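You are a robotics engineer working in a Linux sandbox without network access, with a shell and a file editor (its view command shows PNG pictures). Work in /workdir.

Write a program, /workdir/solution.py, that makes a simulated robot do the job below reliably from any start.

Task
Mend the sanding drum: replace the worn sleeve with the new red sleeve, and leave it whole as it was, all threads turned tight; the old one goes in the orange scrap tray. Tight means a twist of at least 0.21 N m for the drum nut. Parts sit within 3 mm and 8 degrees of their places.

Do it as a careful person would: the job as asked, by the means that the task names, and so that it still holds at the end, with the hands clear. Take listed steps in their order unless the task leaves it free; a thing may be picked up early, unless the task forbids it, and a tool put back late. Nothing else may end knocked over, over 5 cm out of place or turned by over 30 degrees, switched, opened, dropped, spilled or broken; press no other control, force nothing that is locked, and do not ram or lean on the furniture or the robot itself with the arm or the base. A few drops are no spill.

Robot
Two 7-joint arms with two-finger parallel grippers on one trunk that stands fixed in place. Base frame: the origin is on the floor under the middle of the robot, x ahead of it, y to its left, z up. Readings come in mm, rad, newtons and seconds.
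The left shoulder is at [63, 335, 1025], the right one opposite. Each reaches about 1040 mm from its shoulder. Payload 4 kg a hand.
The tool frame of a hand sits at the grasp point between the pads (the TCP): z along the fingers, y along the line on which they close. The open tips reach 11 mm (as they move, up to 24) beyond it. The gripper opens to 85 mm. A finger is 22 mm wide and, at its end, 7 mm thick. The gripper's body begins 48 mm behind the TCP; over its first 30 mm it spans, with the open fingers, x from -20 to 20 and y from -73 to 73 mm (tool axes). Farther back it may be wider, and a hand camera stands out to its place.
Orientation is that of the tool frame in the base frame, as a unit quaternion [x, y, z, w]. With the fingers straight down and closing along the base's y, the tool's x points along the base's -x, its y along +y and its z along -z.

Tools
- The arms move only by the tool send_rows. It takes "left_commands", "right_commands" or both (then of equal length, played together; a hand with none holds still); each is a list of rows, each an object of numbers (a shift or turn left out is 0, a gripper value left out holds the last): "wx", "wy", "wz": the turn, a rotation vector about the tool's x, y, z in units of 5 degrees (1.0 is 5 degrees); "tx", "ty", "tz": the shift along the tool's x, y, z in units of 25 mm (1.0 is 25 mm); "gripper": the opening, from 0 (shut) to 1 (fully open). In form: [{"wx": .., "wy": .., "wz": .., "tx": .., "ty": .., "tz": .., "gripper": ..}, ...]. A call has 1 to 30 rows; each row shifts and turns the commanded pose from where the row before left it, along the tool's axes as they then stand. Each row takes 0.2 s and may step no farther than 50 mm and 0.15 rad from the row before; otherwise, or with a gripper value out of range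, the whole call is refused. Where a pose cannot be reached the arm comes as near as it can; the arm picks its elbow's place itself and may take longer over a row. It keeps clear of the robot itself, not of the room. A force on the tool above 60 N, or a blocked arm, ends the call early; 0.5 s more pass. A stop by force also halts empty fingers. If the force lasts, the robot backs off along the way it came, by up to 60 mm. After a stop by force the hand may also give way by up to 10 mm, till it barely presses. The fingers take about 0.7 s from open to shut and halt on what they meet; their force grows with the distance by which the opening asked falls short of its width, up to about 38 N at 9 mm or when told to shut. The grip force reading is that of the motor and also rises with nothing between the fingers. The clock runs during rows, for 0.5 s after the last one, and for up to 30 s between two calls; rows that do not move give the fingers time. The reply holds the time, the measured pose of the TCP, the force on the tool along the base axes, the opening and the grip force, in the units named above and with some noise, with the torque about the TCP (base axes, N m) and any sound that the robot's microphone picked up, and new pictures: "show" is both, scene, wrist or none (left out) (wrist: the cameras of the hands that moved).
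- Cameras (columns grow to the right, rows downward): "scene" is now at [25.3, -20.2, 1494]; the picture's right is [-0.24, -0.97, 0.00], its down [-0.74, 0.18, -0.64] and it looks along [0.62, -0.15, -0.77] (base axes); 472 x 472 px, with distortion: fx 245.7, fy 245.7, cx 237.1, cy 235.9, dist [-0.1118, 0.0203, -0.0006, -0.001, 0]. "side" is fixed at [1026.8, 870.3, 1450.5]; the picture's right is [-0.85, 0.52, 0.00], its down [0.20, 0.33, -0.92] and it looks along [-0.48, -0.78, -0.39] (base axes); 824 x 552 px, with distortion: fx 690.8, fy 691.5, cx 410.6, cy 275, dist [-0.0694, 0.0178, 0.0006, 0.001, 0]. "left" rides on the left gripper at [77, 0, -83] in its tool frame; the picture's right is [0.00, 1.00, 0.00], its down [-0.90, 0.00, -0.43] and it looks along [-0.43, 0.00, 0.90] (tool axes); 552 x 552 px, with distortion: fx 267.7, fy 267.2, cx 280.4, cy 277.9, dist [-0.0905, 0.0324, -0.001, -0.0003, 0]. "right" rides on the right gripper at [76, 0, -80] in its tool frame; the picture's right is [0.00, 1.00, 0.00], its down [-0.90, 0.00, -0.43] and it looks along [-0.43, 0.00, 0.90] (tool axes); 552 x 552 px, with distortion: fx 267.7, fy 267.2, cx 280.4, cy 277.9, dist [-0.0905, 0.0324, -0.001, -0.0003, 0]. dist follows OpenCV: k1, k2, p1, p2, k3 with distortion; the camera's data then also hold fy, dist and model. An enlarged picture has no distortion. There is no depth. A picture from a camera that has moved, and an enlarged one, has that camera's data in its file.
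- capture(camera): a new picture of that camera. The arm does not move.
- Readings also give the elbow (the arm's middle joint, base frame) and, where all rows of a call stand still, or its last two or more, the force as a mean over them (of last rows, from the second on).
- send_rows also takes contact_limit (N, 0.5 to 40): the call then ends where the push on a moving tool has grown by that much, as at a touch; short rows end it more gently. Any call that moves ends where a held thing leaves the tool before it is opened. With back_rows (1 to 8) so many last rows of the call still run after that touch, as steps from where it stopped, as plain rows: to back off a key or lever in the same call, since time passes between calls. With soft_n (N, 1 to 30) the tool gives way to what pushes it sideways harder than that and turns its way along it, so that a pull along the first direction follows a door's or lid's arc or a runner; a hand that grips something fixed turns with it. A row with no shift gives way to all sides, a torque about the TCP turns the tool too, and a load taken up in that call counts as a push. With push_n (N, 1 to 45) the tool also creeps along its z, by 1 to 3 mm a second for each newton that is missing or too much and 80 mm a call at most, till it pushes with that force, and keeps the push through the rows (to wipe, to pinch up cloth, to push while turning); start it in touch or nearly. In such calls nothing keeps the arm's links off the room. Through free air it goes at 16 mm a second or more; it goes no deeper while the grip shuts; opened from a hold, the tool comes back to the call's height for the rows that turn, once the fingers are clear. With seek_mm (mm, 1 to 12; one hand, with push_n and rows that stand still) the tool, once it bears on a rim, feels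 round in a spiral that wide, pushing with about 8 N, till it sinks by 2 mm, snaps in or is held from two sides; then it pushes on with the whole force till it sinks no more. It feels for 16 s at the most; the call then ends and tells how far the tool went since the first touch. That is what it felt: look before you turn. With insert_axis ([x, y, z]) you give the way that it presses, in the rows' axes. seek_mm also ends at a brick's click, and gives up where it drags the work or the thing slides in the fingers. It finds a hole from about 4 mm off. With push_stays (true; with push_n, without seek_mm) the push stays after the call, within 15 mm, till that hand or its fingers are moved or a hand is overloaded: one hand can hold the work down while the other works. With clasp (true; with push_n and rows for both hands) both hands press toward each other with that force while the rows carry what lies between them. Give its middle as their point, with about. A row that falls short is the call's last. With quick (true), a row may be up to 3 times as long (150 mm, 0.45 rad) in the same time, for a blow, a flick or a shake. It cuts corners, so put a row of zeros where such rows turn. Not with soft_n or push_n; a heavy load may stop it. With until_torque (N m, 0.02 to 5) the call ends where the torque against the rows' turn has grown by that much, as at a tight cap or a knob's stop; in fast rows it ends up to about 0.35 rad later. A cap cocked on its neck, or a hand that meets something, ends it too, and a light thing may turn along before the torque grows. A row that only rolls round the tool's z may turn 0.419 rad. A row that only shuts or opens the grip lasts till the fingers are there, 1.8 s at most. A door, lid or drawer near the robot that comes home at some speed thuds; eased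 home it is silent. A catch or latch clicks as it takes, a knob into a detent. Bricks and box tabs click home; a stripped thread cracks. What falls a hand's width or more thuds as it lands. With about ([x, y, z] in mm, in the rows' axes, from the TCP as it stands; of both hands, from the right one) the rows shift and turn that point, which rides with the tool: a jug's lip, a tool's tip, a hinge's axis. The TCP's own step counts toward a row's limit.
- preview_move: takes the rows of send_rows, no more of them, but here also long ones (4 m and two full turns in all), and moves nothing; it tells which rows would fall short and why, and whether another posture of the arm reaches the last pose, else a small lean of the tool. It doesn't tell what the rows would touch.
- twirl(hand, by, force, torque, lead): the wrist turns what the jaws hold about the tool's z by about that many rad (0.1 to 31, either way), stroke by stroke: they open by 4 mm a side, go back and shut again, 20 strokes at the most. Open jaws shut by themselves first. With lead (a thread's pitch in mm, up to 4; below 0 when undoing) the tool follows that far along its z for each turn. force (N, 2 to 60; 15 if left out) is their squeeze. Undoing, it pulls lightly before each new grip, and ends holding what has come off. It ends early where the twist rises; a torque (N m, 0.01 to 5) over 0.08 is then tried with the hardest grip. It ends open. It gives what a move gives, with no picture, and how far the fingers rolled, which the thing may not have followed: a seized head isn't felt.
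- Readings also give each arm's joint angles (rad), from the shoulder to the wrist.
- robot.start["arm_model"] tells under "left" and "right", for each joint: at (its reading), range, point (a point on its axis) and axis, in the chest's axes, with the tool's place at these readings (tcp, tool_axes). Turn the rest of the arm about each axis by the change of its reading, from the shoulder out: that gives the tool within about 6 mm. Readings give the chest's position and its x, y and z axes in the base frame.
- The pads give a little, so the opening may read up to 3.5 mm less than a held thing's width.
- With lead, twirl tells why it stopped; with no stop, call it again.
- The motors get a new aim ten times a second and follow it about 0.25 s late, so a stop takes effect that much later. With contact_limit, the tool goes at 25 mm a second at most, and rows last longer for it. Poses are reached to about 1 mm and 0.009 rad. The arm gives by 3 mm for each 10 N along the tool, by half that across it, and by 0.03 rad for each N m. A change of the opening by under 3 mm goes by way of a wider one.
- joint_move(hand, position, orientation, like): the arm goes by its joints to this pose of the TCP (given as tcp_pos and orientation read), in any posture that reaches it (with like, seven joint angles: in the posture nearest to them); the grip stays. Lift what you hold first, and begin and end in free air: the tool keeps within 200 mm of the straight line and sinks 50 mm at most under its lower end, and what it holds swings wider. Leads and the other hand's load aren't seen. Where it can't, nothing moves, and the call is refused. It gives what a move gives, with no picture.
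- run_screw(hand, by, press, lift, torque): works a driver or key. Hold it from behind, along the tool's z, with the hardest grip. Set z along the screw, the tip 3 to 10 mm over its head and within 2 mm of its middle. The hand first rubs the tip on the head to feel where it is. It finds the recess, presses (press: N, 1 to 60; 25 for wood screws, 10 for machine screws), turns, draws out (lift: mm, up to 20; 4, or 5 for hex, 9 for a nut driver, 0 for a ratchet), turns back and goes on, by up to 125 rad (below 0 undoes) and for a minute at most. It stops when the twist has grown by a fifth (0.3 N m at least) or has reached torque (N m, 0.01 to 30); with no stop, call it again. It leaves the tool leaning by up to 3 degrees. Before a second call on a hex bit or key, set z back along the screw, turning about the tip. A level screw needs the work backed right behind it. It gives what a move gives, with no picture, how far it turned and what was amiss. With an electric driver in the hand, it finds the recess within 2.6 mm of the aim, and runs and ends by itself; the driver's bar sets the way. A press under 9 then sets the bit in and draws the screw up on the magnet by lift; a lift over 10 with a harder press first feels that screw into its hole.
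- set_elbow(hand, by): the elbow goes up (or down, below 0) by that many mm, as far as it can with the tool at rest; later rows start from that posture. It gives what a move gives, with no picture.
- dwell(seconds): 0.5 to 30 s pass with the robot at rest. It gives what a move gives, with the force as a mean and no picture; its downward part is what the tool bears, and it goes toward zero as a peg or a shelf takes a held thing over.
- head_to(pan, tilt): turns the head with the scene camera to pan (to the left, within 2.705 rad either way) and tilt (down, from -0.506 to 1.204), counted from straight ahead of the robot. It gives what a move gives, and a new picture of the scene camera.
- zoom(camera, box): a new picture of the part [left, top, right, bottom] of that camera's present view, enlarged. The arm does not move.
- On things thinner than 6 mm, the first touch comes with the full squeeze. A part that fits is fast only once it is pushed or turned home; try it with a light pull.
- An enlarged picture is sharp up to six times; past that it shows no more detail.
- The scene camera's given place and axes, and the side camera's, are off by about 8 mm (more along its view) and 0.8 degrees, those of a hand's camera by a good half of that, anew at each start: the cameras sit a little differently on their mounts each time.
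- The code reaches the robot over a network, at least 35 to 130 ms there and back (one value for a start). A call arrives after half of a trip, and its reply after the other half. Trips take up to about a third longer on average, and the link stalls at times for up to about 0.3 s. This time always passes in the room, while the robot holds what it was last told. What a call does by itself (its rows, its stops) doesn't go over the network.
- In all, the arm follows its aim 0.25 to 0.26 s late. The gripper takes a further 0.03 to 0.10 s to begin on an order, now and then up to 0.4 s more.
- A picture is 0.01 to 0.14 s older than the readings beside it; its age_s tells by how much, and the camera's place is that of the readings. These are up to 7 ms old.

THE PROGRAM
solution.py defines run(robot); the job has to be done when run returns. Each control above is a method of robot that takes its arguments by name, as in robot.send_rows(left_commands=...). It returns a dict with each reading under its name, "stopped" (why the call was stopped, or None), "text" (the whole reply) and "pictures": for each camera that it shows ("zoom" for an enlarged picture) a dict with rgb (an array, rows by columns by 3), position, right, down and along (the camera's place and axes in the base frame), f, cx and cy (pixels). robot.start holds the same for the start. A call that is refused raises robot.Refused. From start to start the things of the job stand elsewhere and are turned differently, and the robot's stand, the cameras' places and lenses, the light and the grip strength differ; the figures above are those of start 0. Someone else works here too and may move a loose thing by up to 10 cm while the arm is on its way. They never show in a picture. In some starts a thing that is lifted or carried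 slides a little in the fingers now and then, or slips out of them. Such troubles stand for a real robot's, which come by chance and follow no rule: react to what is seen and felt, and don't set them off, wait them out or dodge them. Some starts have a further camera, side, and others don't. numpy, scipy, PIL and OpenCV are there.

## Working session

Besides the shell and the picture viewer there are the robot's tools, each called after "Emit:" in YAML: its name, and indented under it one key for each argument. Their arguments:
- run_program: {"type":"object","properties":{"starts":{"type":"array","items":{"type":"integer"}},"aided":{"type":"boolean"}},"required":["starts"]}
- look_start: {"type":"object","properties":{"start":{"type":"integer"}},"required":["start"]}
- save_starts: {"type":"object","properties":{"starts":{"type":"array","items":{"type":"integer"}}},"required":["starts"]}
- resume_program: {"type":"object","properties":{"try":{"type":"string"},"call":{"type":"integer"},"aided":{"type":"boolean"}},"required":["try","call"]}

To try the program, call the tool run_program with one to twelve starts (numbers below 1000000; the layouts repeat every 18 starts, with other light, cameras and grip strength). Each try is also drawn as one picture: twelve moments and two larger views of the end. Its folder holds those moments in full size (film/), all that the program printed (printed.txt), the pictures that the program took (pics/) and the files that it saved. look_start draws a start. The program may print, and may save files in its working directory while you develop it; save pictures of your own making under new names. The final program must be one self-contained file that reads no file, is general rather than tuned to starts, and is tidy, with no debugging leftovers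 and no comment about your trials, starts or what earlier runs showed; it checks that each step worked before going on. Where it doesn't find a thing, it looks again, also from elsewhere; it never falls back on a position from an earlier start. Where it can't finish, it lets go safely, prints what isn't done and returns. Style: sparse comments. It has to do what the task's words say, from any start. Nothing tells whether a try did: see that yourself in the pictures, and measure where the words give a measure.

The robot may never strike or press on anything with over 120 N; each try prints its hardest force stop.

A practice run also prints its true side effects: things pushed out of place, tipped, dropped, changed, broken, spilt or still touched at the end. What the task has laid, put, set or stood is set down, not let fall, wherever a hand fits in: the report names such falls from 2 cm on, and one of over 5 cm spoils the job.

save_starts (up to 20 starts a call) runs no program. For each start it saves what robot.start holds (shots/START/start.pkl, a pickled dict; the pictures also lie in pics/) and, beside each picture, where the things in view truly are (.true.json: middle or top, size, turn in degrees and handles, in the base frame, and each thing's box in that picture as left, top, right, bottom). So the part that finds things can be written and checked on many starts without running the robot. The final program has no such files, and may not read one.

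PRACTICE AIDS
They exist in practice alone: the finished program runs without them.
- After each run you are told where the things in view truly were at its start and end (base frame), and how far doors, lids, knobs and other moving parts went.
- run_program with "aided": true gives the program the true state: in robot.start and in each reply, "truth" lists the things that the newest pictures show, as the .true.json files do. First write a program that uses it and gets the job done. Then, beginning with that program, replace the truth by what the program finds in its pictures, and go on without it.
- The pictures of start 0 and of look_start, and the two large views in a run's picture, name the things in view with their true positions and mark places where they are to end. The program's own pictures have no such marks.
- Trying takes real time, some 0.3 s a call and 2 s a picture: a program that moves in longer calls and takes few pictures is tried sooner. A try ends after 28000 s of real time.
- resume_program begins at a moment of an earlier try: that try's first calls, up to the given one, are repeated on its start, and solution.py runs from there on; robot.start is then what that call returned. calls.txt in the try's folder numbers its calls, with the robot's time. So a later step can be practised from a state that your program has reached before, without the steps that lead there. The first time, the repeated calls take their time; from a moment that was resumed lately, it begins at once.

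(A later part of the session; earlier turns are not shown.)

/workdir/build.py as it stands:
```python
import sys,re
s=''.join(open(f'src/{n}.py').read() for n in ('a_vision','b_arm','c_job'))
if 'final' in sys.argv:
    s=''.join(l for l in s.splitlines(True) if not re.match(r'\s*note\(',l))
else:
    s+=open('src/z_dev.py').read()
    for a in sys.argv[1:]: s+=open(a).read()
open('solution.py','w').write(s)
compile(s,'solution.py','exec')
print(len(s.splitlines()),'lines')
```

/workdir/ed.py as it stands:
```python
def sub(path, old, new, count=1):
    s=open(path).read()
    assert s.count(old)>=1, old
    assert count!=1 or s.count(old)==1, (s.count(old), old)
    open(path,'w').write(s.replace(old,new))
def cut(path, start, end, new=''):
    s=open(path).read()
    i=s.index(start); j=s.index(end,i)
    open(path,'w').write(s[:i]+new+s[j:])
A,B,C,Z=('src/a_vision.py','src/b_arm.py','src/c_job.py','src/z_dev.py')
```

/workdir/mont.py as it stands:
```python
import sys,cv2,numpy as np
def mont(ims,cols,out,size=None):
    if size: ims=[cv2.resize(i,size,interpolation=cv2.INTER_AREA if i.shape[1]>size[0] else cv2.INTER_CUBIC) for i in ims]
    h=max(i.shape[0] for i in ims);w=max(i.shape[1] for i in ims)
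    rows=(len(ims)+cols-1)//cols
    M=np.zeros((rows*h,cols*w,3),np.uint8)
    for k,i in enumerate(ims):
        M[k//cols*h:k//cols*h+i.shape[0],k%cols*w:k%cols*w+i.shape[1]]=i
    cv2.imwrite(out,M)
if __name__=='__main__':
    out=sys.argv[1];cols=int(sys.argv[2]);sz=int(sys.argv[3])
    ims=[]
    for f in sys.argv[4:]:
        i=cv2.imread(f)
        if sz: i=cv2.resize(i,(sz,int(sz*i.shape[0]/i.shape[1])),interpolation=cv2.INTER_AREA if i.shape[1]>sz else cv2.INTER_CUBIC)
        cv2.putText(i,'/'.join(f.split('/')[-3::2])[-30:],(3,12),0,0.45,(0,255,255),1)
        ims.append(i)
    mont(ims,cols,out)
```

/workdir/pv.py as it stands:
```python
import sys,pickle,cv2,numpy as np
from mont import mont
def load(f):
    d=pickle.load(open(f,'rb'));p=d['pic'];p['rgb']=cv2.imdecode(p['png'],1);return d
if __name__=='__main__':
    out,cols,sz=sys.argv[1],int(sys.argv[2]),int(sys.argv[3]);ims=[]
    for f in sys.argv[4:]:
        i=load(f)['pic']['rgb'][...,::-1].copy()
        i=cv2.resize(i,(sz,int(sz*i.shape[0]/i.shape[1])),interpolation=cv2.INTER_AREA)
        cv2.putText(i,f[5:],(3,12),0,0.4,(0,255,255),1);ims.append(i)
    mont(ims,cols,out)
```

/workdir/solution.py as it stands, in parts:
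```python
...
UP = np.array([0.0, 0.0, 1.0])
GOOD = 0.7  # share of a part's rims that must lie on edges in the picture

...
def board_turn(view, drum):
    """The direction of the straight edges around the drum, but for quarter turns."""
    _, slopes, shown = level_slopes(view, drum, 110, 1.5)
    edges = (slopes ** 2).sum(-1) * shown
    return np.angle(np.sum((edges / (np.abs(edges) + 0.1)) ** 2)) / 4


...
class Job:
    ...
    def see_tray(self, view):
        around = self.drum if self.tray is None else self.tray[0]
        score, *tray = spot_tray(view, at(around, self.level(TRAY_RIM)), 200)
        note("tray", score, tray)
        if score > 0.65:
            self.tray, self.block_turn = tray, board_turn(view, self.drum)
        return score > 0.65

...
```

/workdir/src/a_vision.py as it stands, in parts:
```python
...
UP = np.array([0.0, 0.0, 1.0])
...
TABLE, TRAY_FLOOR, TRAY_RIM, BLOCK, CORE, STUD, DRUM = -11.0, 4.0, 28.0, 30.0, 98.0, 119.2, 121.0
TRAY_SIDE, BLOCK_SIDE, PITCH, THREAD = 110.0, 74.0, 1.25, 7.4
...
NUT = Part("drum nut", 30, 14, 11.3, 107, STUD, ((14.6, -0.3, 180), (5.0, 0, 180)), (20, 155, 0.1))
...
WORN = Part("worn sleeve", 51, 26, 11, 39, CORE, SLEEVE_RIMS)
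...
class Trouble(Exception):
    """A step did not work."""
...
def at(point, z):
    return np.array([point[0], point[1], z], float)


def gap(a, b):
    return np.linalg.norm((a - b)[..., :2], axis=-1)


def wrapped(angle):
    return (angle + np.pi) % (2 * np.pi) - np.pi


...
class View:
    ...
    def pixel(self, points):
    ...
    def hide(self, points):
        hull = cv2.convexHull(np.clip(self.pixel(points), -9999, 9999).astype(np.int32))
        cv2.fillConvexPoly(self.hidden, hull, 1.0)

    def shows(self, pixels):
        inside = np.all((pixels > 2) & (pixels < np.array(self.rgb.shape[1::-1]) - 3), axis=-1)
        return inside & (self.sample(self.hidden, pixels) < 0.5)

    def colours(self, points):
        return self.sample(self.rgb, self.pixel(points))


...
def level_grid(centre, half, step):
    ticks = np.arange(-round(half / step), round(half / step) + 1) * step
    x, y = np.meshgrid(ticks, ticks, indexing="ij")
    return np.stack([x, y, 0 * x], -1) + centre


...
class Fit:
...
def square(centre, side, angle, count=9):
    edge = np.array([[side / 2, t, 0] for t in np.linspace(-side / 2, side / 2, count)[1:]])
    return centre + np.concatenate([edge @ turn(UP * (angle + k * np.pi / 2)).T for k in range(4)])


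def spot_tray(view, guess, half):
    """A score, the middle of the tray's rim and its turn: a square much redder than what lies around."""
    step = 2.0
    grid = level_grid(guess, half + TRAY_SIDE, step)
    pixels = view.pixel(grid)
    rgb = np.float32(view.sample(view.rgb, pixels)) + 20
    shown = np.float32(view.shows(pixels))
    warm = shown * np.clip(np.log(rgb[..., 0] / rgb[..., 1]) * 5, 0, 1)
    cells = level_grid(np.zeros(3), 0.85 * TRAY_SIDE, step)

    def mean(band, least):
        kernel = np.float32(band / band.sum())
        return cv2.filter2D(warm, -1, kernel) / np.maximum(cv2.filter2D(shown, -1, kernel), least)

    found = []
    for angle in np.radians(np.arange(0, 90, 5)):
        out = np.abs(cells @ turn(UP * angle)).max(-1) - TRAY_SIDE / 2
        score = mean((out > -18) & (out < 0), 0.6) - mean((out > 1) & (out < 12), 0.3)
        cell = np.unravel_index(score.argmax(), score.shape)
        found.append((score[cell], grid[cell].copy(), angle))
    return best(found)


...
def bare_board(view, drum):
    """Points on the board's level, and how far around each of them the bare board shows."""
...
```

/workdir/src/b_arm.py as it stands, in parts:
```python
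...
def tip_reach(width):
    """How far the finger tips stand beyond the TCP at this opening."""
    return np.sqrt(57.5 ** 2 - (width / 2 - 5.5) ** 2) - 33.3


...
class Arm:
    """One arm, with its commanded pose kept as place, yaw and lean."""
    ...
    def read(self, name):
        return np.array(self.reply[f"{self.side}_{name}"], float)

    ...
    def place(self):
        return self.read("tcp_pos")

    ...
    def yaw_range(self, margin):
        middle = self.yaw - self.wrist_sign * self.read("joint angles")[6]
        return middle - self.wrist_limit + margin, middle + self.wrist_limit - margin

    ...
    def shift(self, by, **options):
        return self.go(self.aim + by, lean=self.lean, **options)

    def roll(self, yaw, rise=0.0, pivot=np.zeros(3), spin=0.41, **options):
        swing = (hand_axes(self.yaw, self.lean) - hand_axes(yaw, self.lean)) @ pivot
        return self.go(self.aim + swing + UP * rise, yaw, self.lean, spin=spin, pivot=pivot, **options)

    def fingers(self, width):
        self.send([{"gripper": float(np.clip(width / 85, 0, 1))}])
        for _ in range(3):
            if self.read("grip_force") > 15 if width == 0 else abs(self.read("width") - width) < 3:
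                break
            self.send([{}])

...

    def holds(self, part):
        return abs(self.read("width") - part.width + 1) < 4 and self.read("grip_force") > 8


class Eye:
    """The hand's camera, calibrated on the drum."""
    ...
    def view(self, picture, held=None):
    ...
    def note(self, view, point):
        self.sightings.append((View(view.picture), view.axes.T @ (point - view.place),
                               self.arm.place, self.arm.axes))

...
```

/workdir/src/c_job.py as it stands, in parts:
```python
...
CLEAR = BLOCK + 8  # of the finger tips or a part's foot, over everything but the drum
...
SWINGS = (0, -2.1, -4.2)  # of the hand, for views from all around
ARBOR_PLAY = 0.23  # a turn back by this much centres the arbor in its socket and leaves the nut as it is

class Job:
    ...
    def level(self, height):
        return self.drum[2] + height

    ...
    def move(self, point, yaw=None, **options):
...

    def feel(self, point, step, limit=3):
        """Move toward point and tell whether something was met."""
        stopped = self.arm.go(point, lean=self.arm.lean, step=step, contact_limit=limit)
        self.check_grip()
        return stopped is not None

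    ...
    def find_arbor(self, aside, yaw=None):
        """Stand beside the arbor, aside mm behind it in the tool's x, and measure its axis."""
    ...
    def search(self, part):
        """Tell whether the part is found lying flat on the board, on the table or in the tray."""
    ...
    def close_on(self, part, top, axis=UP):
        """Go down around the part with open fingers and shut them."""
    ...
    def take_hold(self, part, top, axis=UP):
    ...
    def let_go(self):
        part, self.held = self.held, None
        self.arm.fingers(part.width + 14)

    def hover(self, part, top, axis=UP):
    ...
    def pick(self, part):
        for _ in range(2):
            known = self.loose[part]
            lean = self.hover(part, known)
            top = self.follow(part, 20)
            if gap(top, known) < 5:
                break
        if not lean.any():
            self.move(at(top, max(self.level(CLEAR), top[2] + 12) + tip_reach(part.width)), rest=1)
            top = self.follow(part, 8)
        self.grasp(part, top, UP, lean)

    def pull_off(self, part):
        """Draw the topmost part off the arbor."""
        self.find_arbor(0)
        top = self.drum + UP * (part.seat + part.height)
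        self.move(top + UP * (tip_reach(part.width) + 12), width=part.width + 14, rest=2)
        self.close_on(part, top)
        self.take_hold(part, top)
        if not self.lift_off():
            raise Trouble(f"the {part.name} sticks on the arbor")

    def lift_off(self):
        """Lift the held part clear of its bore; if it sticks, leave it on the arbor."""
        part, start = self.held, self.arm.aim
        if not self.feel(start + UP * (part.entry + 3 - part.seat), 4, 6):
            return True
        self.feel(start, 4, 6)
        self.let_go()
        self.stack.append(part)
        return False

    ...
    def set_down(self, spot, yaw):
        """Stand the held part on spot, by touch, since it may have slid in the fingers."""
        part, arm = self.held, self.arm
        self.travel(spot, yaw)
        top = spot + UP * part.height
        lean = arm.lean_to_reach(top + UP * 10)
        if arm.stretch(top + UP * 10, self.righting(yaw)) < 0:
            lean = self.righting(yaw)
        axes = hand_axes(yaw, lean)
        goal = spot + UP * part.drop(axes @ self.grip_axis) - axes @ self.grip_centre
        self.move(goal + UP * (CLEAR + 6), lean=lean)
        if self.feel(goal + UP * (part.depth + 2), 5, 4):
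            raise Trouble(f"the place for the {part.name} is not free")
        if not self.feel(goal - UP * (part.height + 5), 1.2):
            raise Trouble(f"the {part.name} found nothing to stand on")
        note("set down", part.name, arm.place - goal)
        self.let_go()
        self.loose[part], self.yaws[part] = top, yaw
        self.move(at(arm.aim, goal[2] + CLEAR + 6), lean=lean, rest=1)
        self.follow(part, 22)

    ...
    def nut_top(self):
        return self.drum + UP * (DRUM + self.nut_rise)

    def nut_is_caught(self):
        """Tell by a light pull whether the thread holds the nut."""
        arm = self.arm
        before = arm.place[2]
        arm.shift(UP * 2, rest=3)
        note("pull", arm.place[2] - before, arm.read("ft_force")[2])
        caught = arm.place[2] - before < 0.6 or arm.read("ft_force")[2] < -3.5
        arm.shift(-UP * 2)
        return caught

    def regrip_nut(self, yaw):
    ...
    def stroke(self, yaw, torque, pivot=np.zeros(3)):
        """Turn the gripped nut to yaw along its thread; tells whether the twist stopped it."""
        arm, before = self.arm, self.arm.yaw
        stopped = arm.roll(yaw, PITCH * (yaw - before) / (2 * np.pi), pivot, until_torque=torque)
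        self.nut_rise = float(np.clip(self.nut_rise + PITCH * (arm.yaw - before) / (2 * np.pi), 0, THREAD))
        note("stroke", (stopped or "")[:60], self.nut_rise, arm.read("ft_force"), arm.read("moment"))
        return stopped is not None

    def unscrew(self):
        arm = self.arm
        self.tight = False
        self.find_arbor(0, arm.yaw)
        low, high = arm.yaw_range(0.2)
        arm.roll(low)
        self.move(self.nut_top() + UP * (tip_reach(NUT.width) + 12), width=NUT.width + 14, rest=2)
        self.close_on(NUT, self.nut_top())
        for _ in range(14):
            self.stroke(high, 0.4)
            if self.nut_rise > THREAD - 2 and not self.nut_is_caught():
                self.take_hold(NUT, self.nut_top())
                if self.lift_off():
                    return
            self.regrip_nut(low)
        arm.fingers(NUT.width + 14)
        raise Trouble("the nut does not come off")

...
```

```bash
cd /workdir && python - <<'E'
from ed import *
sub(C,'''    def feel(self, point, step, limit=3):''','''    def lower(self, point, **options):
        self.move(point, step=5, contact_limit=6, **options)

    def feel(self, point, step, limit=3):''')
sub(C,"self.move(at(top, max(self.level(CLEAR), top[2] + 12) + tip_reach(part.width)), rest=1)","self.lower(at(top, max(self.level(CLEAR), top[2] + 12) + tip_reach(part.width)), rest=1)")
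sub(C,"self.move(top + UP * (tip_reach(part.width) + 12), width=part.width + 14, rest=2)","self.move(arm_aim, width=part.width + 14, rest=2)".replace("self.move(arm_aim, width=part.width + 14, rest=2)","self.arm.fingers(part.width + 14)\n        self.lower(top + UP * (tip_reach(part.width) + 12), rest=1)"))
sub(C,'''        self.move(goal + UP * (CLEAR + 6), lean=lean)
''','''        self.lower(goal + UP * (CLEAR + 6), lean=lean)
''')
sub(C,'''        """Lift the held part clear of its bore; if it sticks, leave it on the arbor."""
        part, start = self.held, self.arm.aim
        if not self.feel(start + UP * (part.entry + 3 - part.seat), 4, 6):
            return True
''','''        """Lift the held part clear of its bore; if it sticks or the arbor comes along, put it back."""
        part, start = self.held, self.arm.aim
        if not self.feel(start + UP * (part.entry + 3 - part.seat), 4, 6) and self.arm.load() < HEAVY:
            return True
''')
sub(C,'''        arm.shift(UP * 2, rest=3)
        note("pull", arm.place[2] - before, arm.read("ft_force")[2])
        caught = arm.place[2] - before < 0.6 or arm.read("ft_force")[2] < -3.5
''','''        arm.shift(UP * 2)
        caught = arm.load() > HEAVY or arm.place[2] - before < 0.6
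        note("pull", arm.place[2] - before, arm.read("ft_force")[2])
''')
sub(C,"if self.nut_rise > THREAD - 2 and not self.nut_is_caught():","if self.nut_rise >= THREAD and not self.nut_is_caught():")
sub(C,'''ARBOR_PLAY = ''','''HEAVY = 2.2  # N: more than any one part weighs, less than the drum, which stands loose in its socket
ARBOR_PLAY = ''')
sub(B,'''    def holds(self, part):''','''    def load(self):
        """The downward force on the resting tool."""
        self.reply = self.robot.dwell(seconds=1.5)
        return -self.read("ft_force")[2]

    def holds(self, part):''')
E
grep -n "def pull_off" -A12 src/c_job.py
cat > x_heavy.py <<'E'


_caught = Job.nut_is_caught
_count = [0]


def _nut_is_caught(self):
    _count[0] += 1
    return _caught(self) and _count[0] > 2


def _unscrew(self):
    arm = self.arm
    self.tight = False
    self.find_arbor(0, arm.yaw)
    low, high = arm.yaw_range(0.2)
    arm.roll(low)
    self.move(self.nut_top() + UP * (tip_reach(NUT.width) + 12), width=NUT.width + 14, rest=2)
    self.close_on(NUT, self.nut_top())
    for _ in range(14):
        self.stroke(high, 0.4)
        if self.nut_rise >= THREAD - 2 and not self.nut_is_caught():
            self.take_hold(NUT, self.nut_top())
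            ok = self.lift_off()
            print("lift", self.nut_rise, ok)
            if ok:
                return
        self.regrip_nut(low)
    raise Trouble("the nut does not come off")


Job.nut_is_caught, Job.unscrew = _nut_is_caught, _unscrew
E
python build.py x_heavy.py
```

```text
460:    def pull_off(self, part):
461-        """Draw the topmost part off the arbor."""
462-        self.find_arbor(0)
463-        top = self.drum + UP * (part.seat + part.height)
464-        self.arm.fingers(part.width + 14)
465-        self.lower(top + UP * (tip_reach(part.width) + 12), rest=1)
466-        self.close_on(part, top)
467-        self.take_hold(part, top)
468-        if not self.lift_off():
469-            raise Trouble(f"the {part.name} sticks on the arbor")
470-
471-    def lift_off(self):
472-        """Lift the held part clear of its bore; if it sticks or the arbor comes along, put it back."""
1524 lines
```

Emit:
run_program:
  starts: [227,220]
  aided: true

```text
start 227: the program ran to its end; ended at 732 s after 381 calls; force stops 0; side effects: none; picture: runs/029_start227/film.png
truly, at the start (base frame, mm): new red sleeve middle [360.0, 128.0, 823.0], turned -23.0 degrees; blue parting ring middle [405.0, -20.0, 879.0], turned 90.0 degrees; yellow sleeve middle [405.0, -20.0, 896.0], turned 90.0 degrees; pressure plate middle [405.0, -20.0, 913.0], turned 90.0 degrees; drum nut middle [405.0, -20.0, 924.0], turned 90.0 degrees; worn sleeve middle [405.0, -20.0, 862.0], turned 90.0 degrees; scrap top [405.0, -155.0, 814.0], turned 90.0 degrees; orange scrap tray middle [405.0, -155.0, 824.0], turned 90.0 degrees; drum arbor middle [405.0, -20.0, 870.0], turned 90.0 degrees; drum repair board middle [375.0, -20.0, 819.0],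 turned 90.0 degrees; hilt button middle [601.0, -65.0, 839.0], slid to -0.0 (shut 0.0, open 2.0); prop hilt middle [603.0, -116.0, 818.0], turned 93.0 degrees
truly, at the end (base frame, mm): new red sleeve middle [405.0, -21.0, 862.0], turned -1.0 degrees; blue parting ring middle [406.0, -21.0, 879.0], turned 87.0 degrees; yellow sleeve middle [405.0, -21.0, 896.0], turned 86.0 degrees; pressure plate middle [405.0, -21.0, 912.0], turned 69.0 degrees; drum nut middle [405.0, -21.0, 923.0], turned -174.0 degrees; worn sleeve middle [407.0, -160.0, 827.0], turned 47.0 degrees; scrap top [403.0, -156.0, 814.0], turned 89.0 degrees; drum arbor middle [405.0, -21.0, 870.0], turned 88.0 degrees; drum repair board middle [375.0, -21.0, 819.0], turned 89.0 degrees; orange scrap tray middle [403.0, -156.0, 824.0], turned 89.0 degrees; hilt button middle [601.0, -65.0, 839.0], slid to -0.0 (shut 0.0, open 2.0); prop hilt middle [603.0, -116.0, 818.0], turned 93.0 degrees; paste wax tin lid middle [710.0, -90.0, 830.0], turned 90.0 degrees; paste wax tin middle [710.0, -90.0, 816.0], turned 90.0 degrees; wooden mallet middle [790.0, 110.0, 829.0], turned 176.0 degrees
truly, parts that move: hilt button slides from 0 (shut) to 2 (open) mm: -0 at the start, -0 to -0 on the way, -0 at the end; screw case catch turns from 0 (shut) to 80 (open) degrees: -0 at the start, -0 to -0 on the way, -0 at the end
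lift 5.678509108943621 False
lift 6.8142109307323455 False
lift 7.4 True
Trying again: the pressure plate left the fingers.
The drum is mended.
calls 381 time 731.6

start 220: the program ran to its end; ended at 684 s after 335 calls; force stops 0; side effects: none; picture: runs/029_start220/film.png
truly, at the start (base frame, mm): new red sleeve middle [554.0, 69.0, 823.0], turned 164.0 degrees; blue parting ring middle [654.0, -11.0, 879.0], turned 135.0 degrees; yellow sleeve middle [654.0, -11.0, 896.0], turned 135.0 degrees; pressure plate middle [654.0, -11.0, 913.0], turned 135.0 degrees; drum nut middle [654.0, -11.0, 924.0], turned 135.0 degrees; worn sleeve middle [654.0, -11.0, 862.0], turned 135.0 degrees; scrap top [750.0, -106.0, 814.0], turned 135.0 degrees; drum arbor middle [654.0, -11.0, 870.0], turned 135.0 degrees; drum repair board middle [633.0, -32.0, 819.0], turned 135.0 degrees
truly, at the end (base frame, mm): new red sleeve middle [655.0, -10.0, 862.0], turned 176.0 degrees; blue parting ring middle [654.0, -10.0, 879.0], turned 135.0 degrees; yellow sleeve middle [654.0, -9.0, 896.0], turned 158.0 degrees; pressure plate middle [654.0, -10.0, 912.0], turned 133.0 degrees; drum nut middle [654.0, -10.0, 923.0], turned 179.0 degrees; worn sleeve middle [751.0, -105.0, 827.0], turned 138.0 degrees; scrap top [749.0, -106.0, 814.0], turned 135.0 degrees; drum arbor middle [654.0, -10.0, 870.0], turned 134.0 degrees; drum repair board middle [633.0, -30.0, 819.0], turned 134.0 degrees; orange scrap tray middle [749.0, -106.0, 824.0], turned 135.0 degrees; hilt button middle [824.0, 96.0, 839.0], slid to -0.0 (shut 0.0, open 2.0); prop hilt middle [862.0, 62.0, 818.0], turned 138.0 degrees; paste wax tin lid middle [919.0, 156.0, 830.0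], turned 135.0 degrees; wooden mallet middle [834.0, 354.0, 829.0], turned -139.0 degrees; paste wax tin middle [919.0, 156.0, 816.0], turned 135.0 degrees
truly, parts that move: hilt button slides from 0 (shut) to 2 (open) mm: -0 at the start, -0 to -0 on the way, -0 at the end
lift 5.678509108943621 False
lift 6.8142109307323455 False
lift 7.4 True
The drum is mended.
calls 335 time 683.9
```

```bash
cd /workdir && grep -h "dwell" runs/029_*/log.txt | sed -E 's/.* F\[[^,]*, [^,]*, ([^]]*)\].* w([0-9.]*).*/\2:\1/' | tr '\n' ' '; echo; cat > t10.py <<'E'
import glob,re,numpy as np,collections,sys
S=collections.defaultdict(list)
for run in sorted(sum((glob.glob(f'runs/{a}_*') for a in sys.argv[1:]),[])):
    t=open(run+'/log.txt').read(); r=run[5:].replace('_start','/')
    def add(k,p,f=float):
        for m in re.findall(p,t): S[k].append((f(m),r))
    add('tray',r'>> tray (\S+)')
    add('cal call',r'\[(\d+) \d+s\] >> calibrated')
    add('misfit',r'>> calibrated \[.*?\] \[(.*?)\]',lambda m:np.median(np.array(m.split(),float)))
    add('sightings',r'>> calibrated \[.*?\] \[(.*?)\]',lambda m:len(m.split()))
    add('height',r'>> calibrated \[(.*?)\]',lambda m:float(m.split()[2]))
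    add('spot merit',r'>> spot \w+ \w+ (\S+)')
    add('spot room',r'>> spot .* (\S+)\n')
    add('grip merit',r'>> best grip \w+ \w+ \((\S+),')
    add('rough',r'>> arbor rough \[.*?\] (\S+)')
    add('arbor',r'>> arbor \[.*?\] (\S+)')
    add('inspect',r'>> inspect \[.*?\] (\S+)')
    add('bands',r'>> inspect \[.*?\] \S+ (.*)',lambda m:min(map(float,re.findall(r'\(([\d.]+)\)',m))))
    add('grip err',r'>> grip \w+ \w+ \[(.*?)\]',lambda m:np.abs(np.array(m.split(),float)).max())
    add('down z',r'>> set down \w+ \w+ \[(.*?)\]',lambda m:float(m.split()[2]))
    add('stop rise',r'>> stroke stopped.*? (\d\.\d{3}) \[')
    add('force',r' F\[(.*?)\]',lambda m:np.linalg.norm(np.array(m.split(','),float)))
    add('load',r'dwell.* F\[.*?, .*?, (.*?)\] M')
    add('short',r'(fell short)',lambda m:1)
for k,v in S.items():
    v.sort(); f=lambda w:' '.join(f'{a:.2f}({b})' for a,b in w)
    print(f'{k} n={len(v)}: {f(v[:4])} .. {v[len(v)//2][0]:.2f} .. {f(v[-3:])}')
E
python t10.py 022 025 028
```

```text
30.0:-3.7 29.8:-3.2 29.8:-4.5 29.8:-0.4 29.8:-0.7 52.1:0.0 50.8:-0.1 54.1:0.2 50.8:0.1 30.0:-5.8 29.7:-7.0 29.7:-3.5 30.3:-2.5 29.5:0.1 29.5:-0.9 51.1:-0.5 50.0:0.2 52.9:-1.1 50.9:-0.3 29.7:-3.9 
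tray n=123: 0.66(028/224) 0.68(028/227) 0.70(028/227) 0.71(028/227) .. 0.95 .. 0.99(028/229) 0.99(028/233) 0.99(028/234)
cal call n=36: 29.00(022/199) 29.00(022/200) 29.00(022/201) 29.00(022/202) .. 29.00 .. 34.00(022/209) 34.00(028/227) 34.00(028/229)
misfit n=36: 0.06(025/211) 0.07(025/220) 0.09(022/202) 0.10(022/203) .. 0.13 .. 0.20(022/208) 0.20(025/216) 0.25(022/207)
sightings n=36: 9.00(022/199) 9.00(022/200) 9.00(022/201) 9.00(022/202) .. 9.00 .. 9.00(028/232) 9.00(028/233) 9.00(028/234)
height n=36: 930.86(022/200) 930.86(022/206) 930.86(022/208) 930.86(028/229) .. 931.06 .. 931.16(025/213) 931.18(025/220) 931.26(022/199)
spot merit n=153: 64.08(022/201) 64.62(025/213) 65.61(022/206) 65.66(025/220) .. 90.94 .. 96.92(022/199) 97.07(028/231) 97.12(025/213)
spot room n=153: 12.41(025/217) 12.48(028/226) 12.50(025/215) 12.60(028/225) .. 16.62 .. 44.59(025/220) 55.24(022/199) 99.00(022/206)
rough n=390: 0.69(022/205) 0.78(025/212) 0.82(028/224) 0.83(028/230) .. 0.95 .. 1.00(028/226) 1.00(028/228) 1.00(025/220)
arbor n=390: 0.83(022/202) 0.84(022/206) 0.84(025/214) 0.86(022/204) .. 0.98 .. 1.00(022/207) 1.00(025/220) 1.00(028/234)
inspect n=35: 0.80(025/214) 0.83(025/213) 0.85(022/206) 0.86(022/199) .. 0.92 .. 0.95(028/229) 0.96(025/219) 0.96(028/226)
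bands n=35: 0.67(022/199) 0.74(022/201) 0.74(022/206) 0.85(028/230) .. 1.00 .. 1.00(028/232) 1.00(028/233) 1.00(028/234)
grip err n=361: 0.07(025/215) 0.10(022/204) 0.10(022/209) 0.14(022/208) .. 0.63 .. 1.53(022/208) 1.59(022/209) 1.72(025/216)
down z n=180: -6.20(022/201) -2.02(025/214) -1.58(028/230) -1.35(028/233) .. -0.00 .. 3.51(022/199) 3.59(028/233) 5.23(028/233)
stop rise n=35: 0.00(022/199) 0.00(022/200) 0.00(022/201) 0.00(022/202) .. 0.00 .. 0.00(028/232) 0.00(028/233) 0.00(028/234)
force n=9672: 0.00(022/208) 0.00(025/211) 0.00(028/226) 0.00(028/226) .. 0.86 .. 7.55(022/199) 7.87(022/200) 8.44(022/208)
grip merit n=151: 13.87(025/213) 33.28(025/220) 46.13(025/211) 46.54(025/216) .. 54.00 .. 54.00(028/234) 54.00(028/234) 54.00(028/234)
```

```bash
cd /workdir && for r in runs/02[258]_*; do echo -n "${r:5:3}/${r:14}:"; grep ">> tray" $r/log.txt | awk '{printf " %.2f", $5}'; echo -n " | "; done; echo; grep ">> tray" runs/028_start224/log.txt runs/028_start227/log.txt | head -5; n=$(grep ">> tray 0.66" runs/028_start224/log.txt | sed -E 's/^\[([0-9]+).*/\1/'); python pv.py v/m.png 2 552 runs/028_start224/p$(printf %04d $n).pkl runs/028_start227/p0083.pkl
```

```text
022/199: 0.87 0.98 0.91 | 022/200: 0.86 0.97 0.95 | 022/201: 0.88 0.98 0.95 | 022/202: 0.87 0.96 0.94 | 022/203: 0.90 0.97 0.93 | 022/204: 0.92 0.97 0.95 | 022/205: 0.97 0.97 0.95 | 022/206: 0.88 0.96 0.94 | 022/207: 0.93 0.98 0.97 | 022/208: 0.92 0.98 0.96 | 022/209: 0.96 0.95 0.92 | 022/210: 0.91 0.98 0.95 | 025/211: 0.97 0.95 0.93 0.93 | 025/212: 0.98 0.97 0.95 | 025/213: 0.90 0.98 0.96 0.97 0.94 | 025/214: 0.89 0.98 0.98 0.96 | 025/215: 0.93 0.98 0.96 0.98 | 025/216: 0.81 0.85 0.84 0.84 0.82 | 025/217: 0.92 0.98 0.96 | 025/218: 0.85 0.97 0.98 0.97 | 025/219: 0.90 0.98 0.96 | 025/220: 0.87 0.97 0.92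 | 025/221: 0.89 0.99 0.98 0.97 | 025/222: 0.92 0.98 0.96 | 028/223: 0.97 0.96 0.94 | 028/224: 0.66 0.87 0.75 | 028/225: 0.94 0.97 0.96 | 028/226: 0.92 0.96 0.95 | 028/227: 0.97 0.68 0.72 0.71 0.72 0.70 | 028/228: 0.89 0.98 0.97 0.97 | 028/229: 0.98 0.97 0.99 | 028/230: 0.98 0.97 0.96 | 028/231: 0.91 0.98 0.96 | 028/232: 0.90 0.94 0.92 0.93 | 028/233: 0.87 0.99 0.94 0.94 | 028/234: 0.90 0.99 0.97 | 
runs/028_start224/log.txt:[34 69s] >> tray 0.664 [array([565.16,   5.42, 838.07]), np.float64(0.7853981633974483)]
runs/028_start224/log.txt:[155 302s] >> tray 0.866 [array([571.16,  -0.58, 838.07]), np.float64(0.7853981633974483)]
runs/028_start224/log.txt:[307 590s] >> tray 0.750 [array([571.16,  -0.58, 838.07]), np.float64(0.7853981633974483)]
runs/028_start227/log.txt:[38 90s] >> tray 0.971 [array([ 404.91, -154.15,  837.97]), np.float64(0.0)]
runs/028_start227/log.txt:[83 189s] >> tray 0.680 [array([ 404.91, -156.15,  837.97]), np.float64(0.0)]
```

View /workdir/v/m.png

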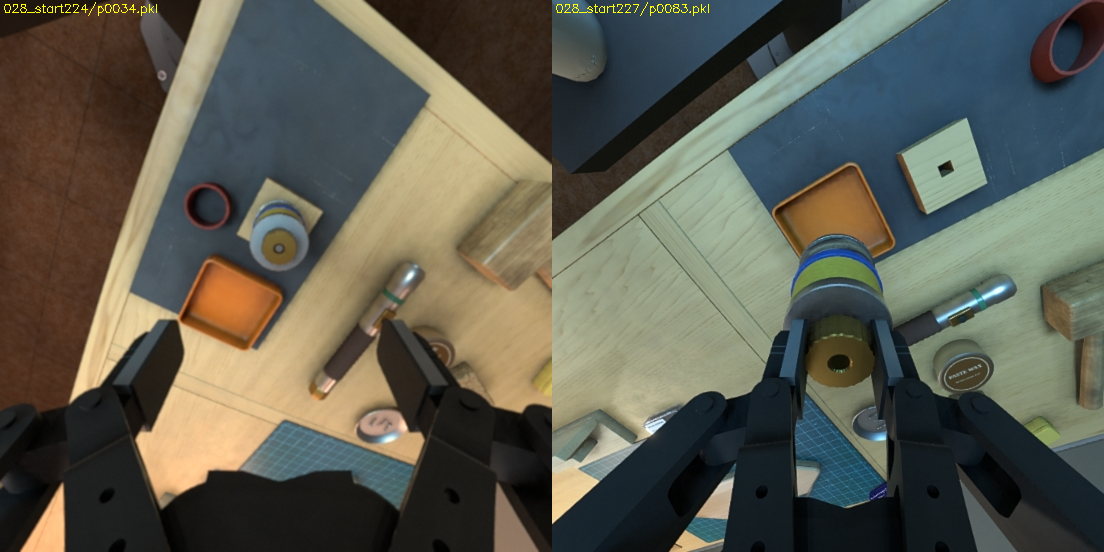

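```bash
cd /workdir && cat > t11.py <<'E'
import glob,re,pickle,cv2,numpy as np,sys
exec(open('src/a_vision.py').read()+open('src/b_arm.py').read())
from pv import load
START=pickle.load(open('shots/0/start.pkl','rb'))
def wide(run,n,held=None,gain=None):
    d=load(f'{run}/p{n:04d}.pkl')
    if gain is not None: d['pic']['rgb']=np.uint8(np.clip(d['pic']['rgb']*np.array(gain),0,255))
    class R: pass
    r=R(); r.start=dict(START,**d['reply']); r.start['pictures']={'right':d['pic']}
    return Eye(Arm(r,'right')).view(d['pic'],held)
def cases():
    for run in sorted(glob.glob('runs/02[1258]_*')):
        t=open(run+'/log.txt').read()
        drum=np.array(re.search(r'>> calibrated \[(.*?)\]',t)[1].split(),float)-UP*DRUM
        T=[(int(a),float(b),np.array(c.split(','),float),float(e)) for a,b,c,e in re.findall(r'\[(\d+) \d+s\] >> tray (\S+) \[array\(\[(.*?)\]\), np.float64\((.*?)\)',t)]
        yield run,drum,T
if __name__=='__main__':
    rows=[]
    for run,drum,T in cases():
        n,sc,tray,ang=T[0]; v=wide(run,n)
        rgb=lambda P:np.median(v.colours(P)[v.shows(v.pixel(P))],0)
        t=rgb(at(tray,drum[2]+4)+level_grid(np.zeros(3),30,5).reshape(-1,3))
        g,bare=bare_board(v,drum); b=rgb(g[bare>6]); 
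        G=level_grid(drum,300,6).reshape(-1,3); a=rgb(G)
        hsv=cv2.cvtColor(np.float32(b)[None,None]/255,cv2.COLOR_RGB2HSV)[0,0]
        L=lambda c:np.log((c[0]+20)/(c[1]+20)); M=lambda c:np.log((c[0]+20)/(c[2]+20))
        rows.append((L(a),f'{run[5:]:13s} s{sc:.2f} R/G tray {L(t):.2f} board {L(b):.2f} all {L(a):.2f} | R/B {M(t):.2f} {M(b):.2f} {M(a):.2f} | board h{hsv[0]:.0f} s{hsv[1]:.2f} v{hsv[2]:.2f} area {(bare>0).sum()}',hsv))
    rows.sort(key=lambda r:r[0])
    for r in rows[:5]+rows[-6:]: print(r[1])
    H=np.array([r[2] for r in rows]); print(H.min(0),H.mean(0),H.max(0),H.std(0))
E
python t11.py
```

```text
025_start216  s0.81 R/G tray 0.18 board -0.43 all -0.15 | R/B 0.75 -0.66 -0.17 | board h206 s0.57 v0.42 area 13439
025_start220  s0.87 R/G tray 0.29 board -0.33 all -0.13 | R/B 0.89 -0.52 -0.22 | board h206 s0.47 v0.52 area 13963
028_start232  s0.90 R/G tray 0.24 board -0.38 all -0.12 | R/B 0.82 -0.59 -0.19 | board h206 s0.52 v0.52 area 14262
021_start39   s0.89 R/G tray 0.27 board -0.35 all -0.10 | R/B 0.88 -0.54 -0.17 | board h205 s0.50 v0.41 area 14262
021_start42   s0.88 R/G tray 0.23 board -0.38 all -0.10 | R/B 0.81 -0.59 -0.11 | board h206 s0.53 v0.45 area 14184
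025_start212  s0.98 R/G tray 0.33 board -0.33 all 0.01 | R/B 0.90 -0.50 -0.05 | board h204 s0.47 v0.37 area 13497
021_start40   s0.85 R/G tray 0.35 board -0.28 all 0.02 | R/B 1.01 -0.41 0.04 | board h202 s0.40 v0.40 area 13206
028_start233  s0.87 R/G tray 0.37 board -0.26 all 0.02 | R/B 1.03 -0.40 0.09 | board h204 s0.42 v0.30 area 14238
022_start199  s0.87 R/G tray 0.38 board -0.25 all 0.04 | R/B 1.02 -0.39 0.16 | board h204 s0.39 v0.37 area 13845
028_start229  s0.98 R/G tray 0.38 board -0.25 all 0.05 | R/B 1.00 -0.37 0.14 | board h202 s0.38 v0.34 area 13586
028_start224  s0.66 R/G tray 0.49 board -0.14 all 0.15 | R/B 1.15 -0.23 0.29 | board h205 s0.25 v0.35 area 12699
[201.8182      0.2499999   0.3019608] [205.30804      0.4648119    0.41666672] [208.63638     0.5740739   0.5294118] [1.4771181  0.0472025  0.05738715]
```

```bash
cd /workdir && python - <<'E'
from ed import *
sub(A,'''    warm = shown * np.clip(np.log(rgb[..., 0] / rgb[..., 1]) * 5, 0, 1)
''','''    casts = np.float32([-0.15, -0.02, 0.11, 0.24])
    warm = shown[..., None] * np.clip((np.log(rgb[..., :1] / rgb[..., 1:2]) - casts) * 5, 0, 1)
''')
sub(A,'''        return cv2.filter2D(warm, -1, kernel) / np.maximum(cv2.filter2D(shown, -1, kernel), least)''',
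'''        return cv2.filter2D(warm, -1, kernel) / np.maximum(cv2.filter2D(shown, -1, kernel), least)[..., None]''')
sub(A,'''        score = mean((out > -18) & (out < 0), 0.6) - mean((out > 1) & (out < 12), 0.3)
''','''        score = (mean((out > -18) & (out < 0), 0.6) - mean((out > 1) & (out < 12), 0.3)).max(-1)
''')
E
cat > t12.py <<'E'
exec(open('t11.py').read().split("if __name__")[0])
import time
out=[];t0=time.time()
for k,(run,drum,T) in enumerate(cases()):
    if k%3 and not run.endswith(('224','216')): continue
    ref=T[1][2] if len(T)>1 else T[0][2]
    for i,(n,sc,tray,ang) in enumerate(T[:3]):
        if run.endswith('227') and i: continue
        for gain in ((1,1,1),(1.1,0.97,0.9),(0.88,1,1.08)):
            v=wide(run,n,WORN if i==1 else None,gain)
            s,m,a=spot_tray(v,at(drum,drum[2]+TRAY_RIM),200)
            # best rival with the tray hidden
            v.hide(square(tray,150,ang)); s2=spot_tray(v,at(drum,drum[2]+TRAY_RIM),200)[0] if gain[1]==1 and gain[0]==1 else 0
            out.append((s,gap(m,tray),abs(wrapped(4*(a-ang)))/4,s2,run[5:],n,gain,sc))
print(len(out),time.time()-t0)
for key in (0,1,2,3):
    for o in sorted(out,key=lambda o:o[key]*(1 if key==0 else -1))[:4]: print(key,np.round(o[:4],2),*o[4:])
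E
python t12.py
```

```text
162 331.79177737236023
0 [0.8 0.  0.  0. ] 028_start224 34 (1.1, 0.97, 0.9) 0.664
0 [0.82 5.66 0.   0.53] 025_start217 33 (1, 1, 1) 0.918
0 [0.83 5.66 0.   0.  ] 025_start217 33 (1.1, 0.97, 0.9) 0.918
0 [0.84 2.   0.   0.  ] 025_start220 34 (0.88, 1, 1.08) 0.866
1 [ 0.97 10.    0.    0.36] 022_start205 33 (1, 1, 1) 0.974
1 [ 0.97 10.    0.    0.  ] 022_start205 33 (1.1, 0.97, 0.9) 0.974
1 [0.96 8.49 0.   0.  ] 022_start205 33 (0.88, 1, 1.08) 0.974
1 [0.92 8.25 0.   0.55] 022_start199 33 (1, 1, 1) 0.873
2 [0.91 6.   0.09 0.47] 022_start199 392 (1, 1, 1) 0.911
2 [0.92 6.   0.09 0.  ] 022_start199 392 (1.1, 0.97, 0.9) 0.911
2 [0.93 6.   0.09 0.  ] 022_start199 392 (0.88, 1, 1.08) 0.911
2 [0.9  4.47 0.09 0.41] 025_start220 308 (1, 1, 1) 0.916
3 [0.98 2.   0.   0.78] 021_start41 162 (1, 1, 1) 0.978
3 [0.96 4.47 0.   0.74] 028_start232 156 (1, 1, 1) 0.937
3 [0.94 2.   0.   0.73] 025_start214 157 (1, 1, 1) 0.985
3 [0.96 2.   0.   0.7 ] 021_start45 157 (1, 1, 1) 0.976
```

```bash
cd /workdir && python - <<'E'
from ed import *
sub(C,'''        if score > 0.65:
            self.tray, self.block_turn = tray, board_turn(view, self.drum)
        return score > 0.65''','''        if score > GOOD:
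            self.tray, self.block_turn = tray, board_turn(view, self.drum)
        return score > GOOD''')
sub(A,"GOOD = 0.7  # share of a part's rims that must lie on edges in the picture","GOOD = 0.7  # share of a thing's outline that must fit the picture")
sub(A,'''    casts = np.float32([-0.15, -0.02, 0.11, 0.24])
''','''    casts = np.float32([-0.15, -0.02, 0.11, 0.24])  # from cool light to warm
''')
sub(A,'''        return cv2.filter2D(warm, -1, kernel) / np.maximum(cv2.filter2D(shown, -1, kernel), least)[..., None]''',
'''        share = np.maximum(cv2.filter2D(shown, -1, kernel), least)
        return cv2.filter2D(warm, -1, kernel) / share[..., None]''')
E
cat > lint.py <<'E'
import ast,re,collections
s=open('solution.py').read(); t=ast.parse(s)
words=collections.Counter(re.findall(r'[A-Za-z_]\w*',s))
for n in ast.walk(t):
    if isinstance(n,(ast.FunctionDef,ast.ClassDef)) and words[n.name]<2 and not n.name.startswith('__'): print('unused def',n.name)
    if isinstance(n,ast.FunctionDef):
        st={x.id for x in ast.walk(n) if isinstance(x,ast.Name) and isinstance(x.ctx,ast.Store)}|{a.arg for a in n.args.args}
        ld={x.id for x in ast.walk(n) if isinstance(x,ast.Name) and isinstance(x.ctx,ast.Load)}
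        for v in st-ld-{'_','self'}: print('unused var',n.name,v)
for n in t.body:
    if isinstance(n,ast.Assign):
        for x in ast.walk(n):
            if isinstance(x,ast.Name) and isinstance(x.ctx,ast.Store) and words[x.id]<2: print('unused const',x.id)
for a in {x.attr for x in ast.walk(t) if isinstance(x,ast.Attribute) and isinstance(x.ctx,ast.Store)}-{x.attr for x in ast.walk(t) if isinstance(x,ast.Attribute) and isinstance(x.ctx,ast.Load)}: print('unused attr',a)
print('longest',max(map(len,s.splitlines())),[i+1 for i,l in enumerate(s.splitlines()) if len(l)>110], 'note' , [l.strip() for l in s.splitlines() if 'note(' in l])
E
python build.py final; python lint.py; python build.py; mkdir -p keep/src_030; cp src/*.py keep/src_030/
```

```text
1390 lines
unused var free_spot row
longest 111 [1012] note ['def note(self, view, point):', 'eye.note(view, top)']
1494 lines
```

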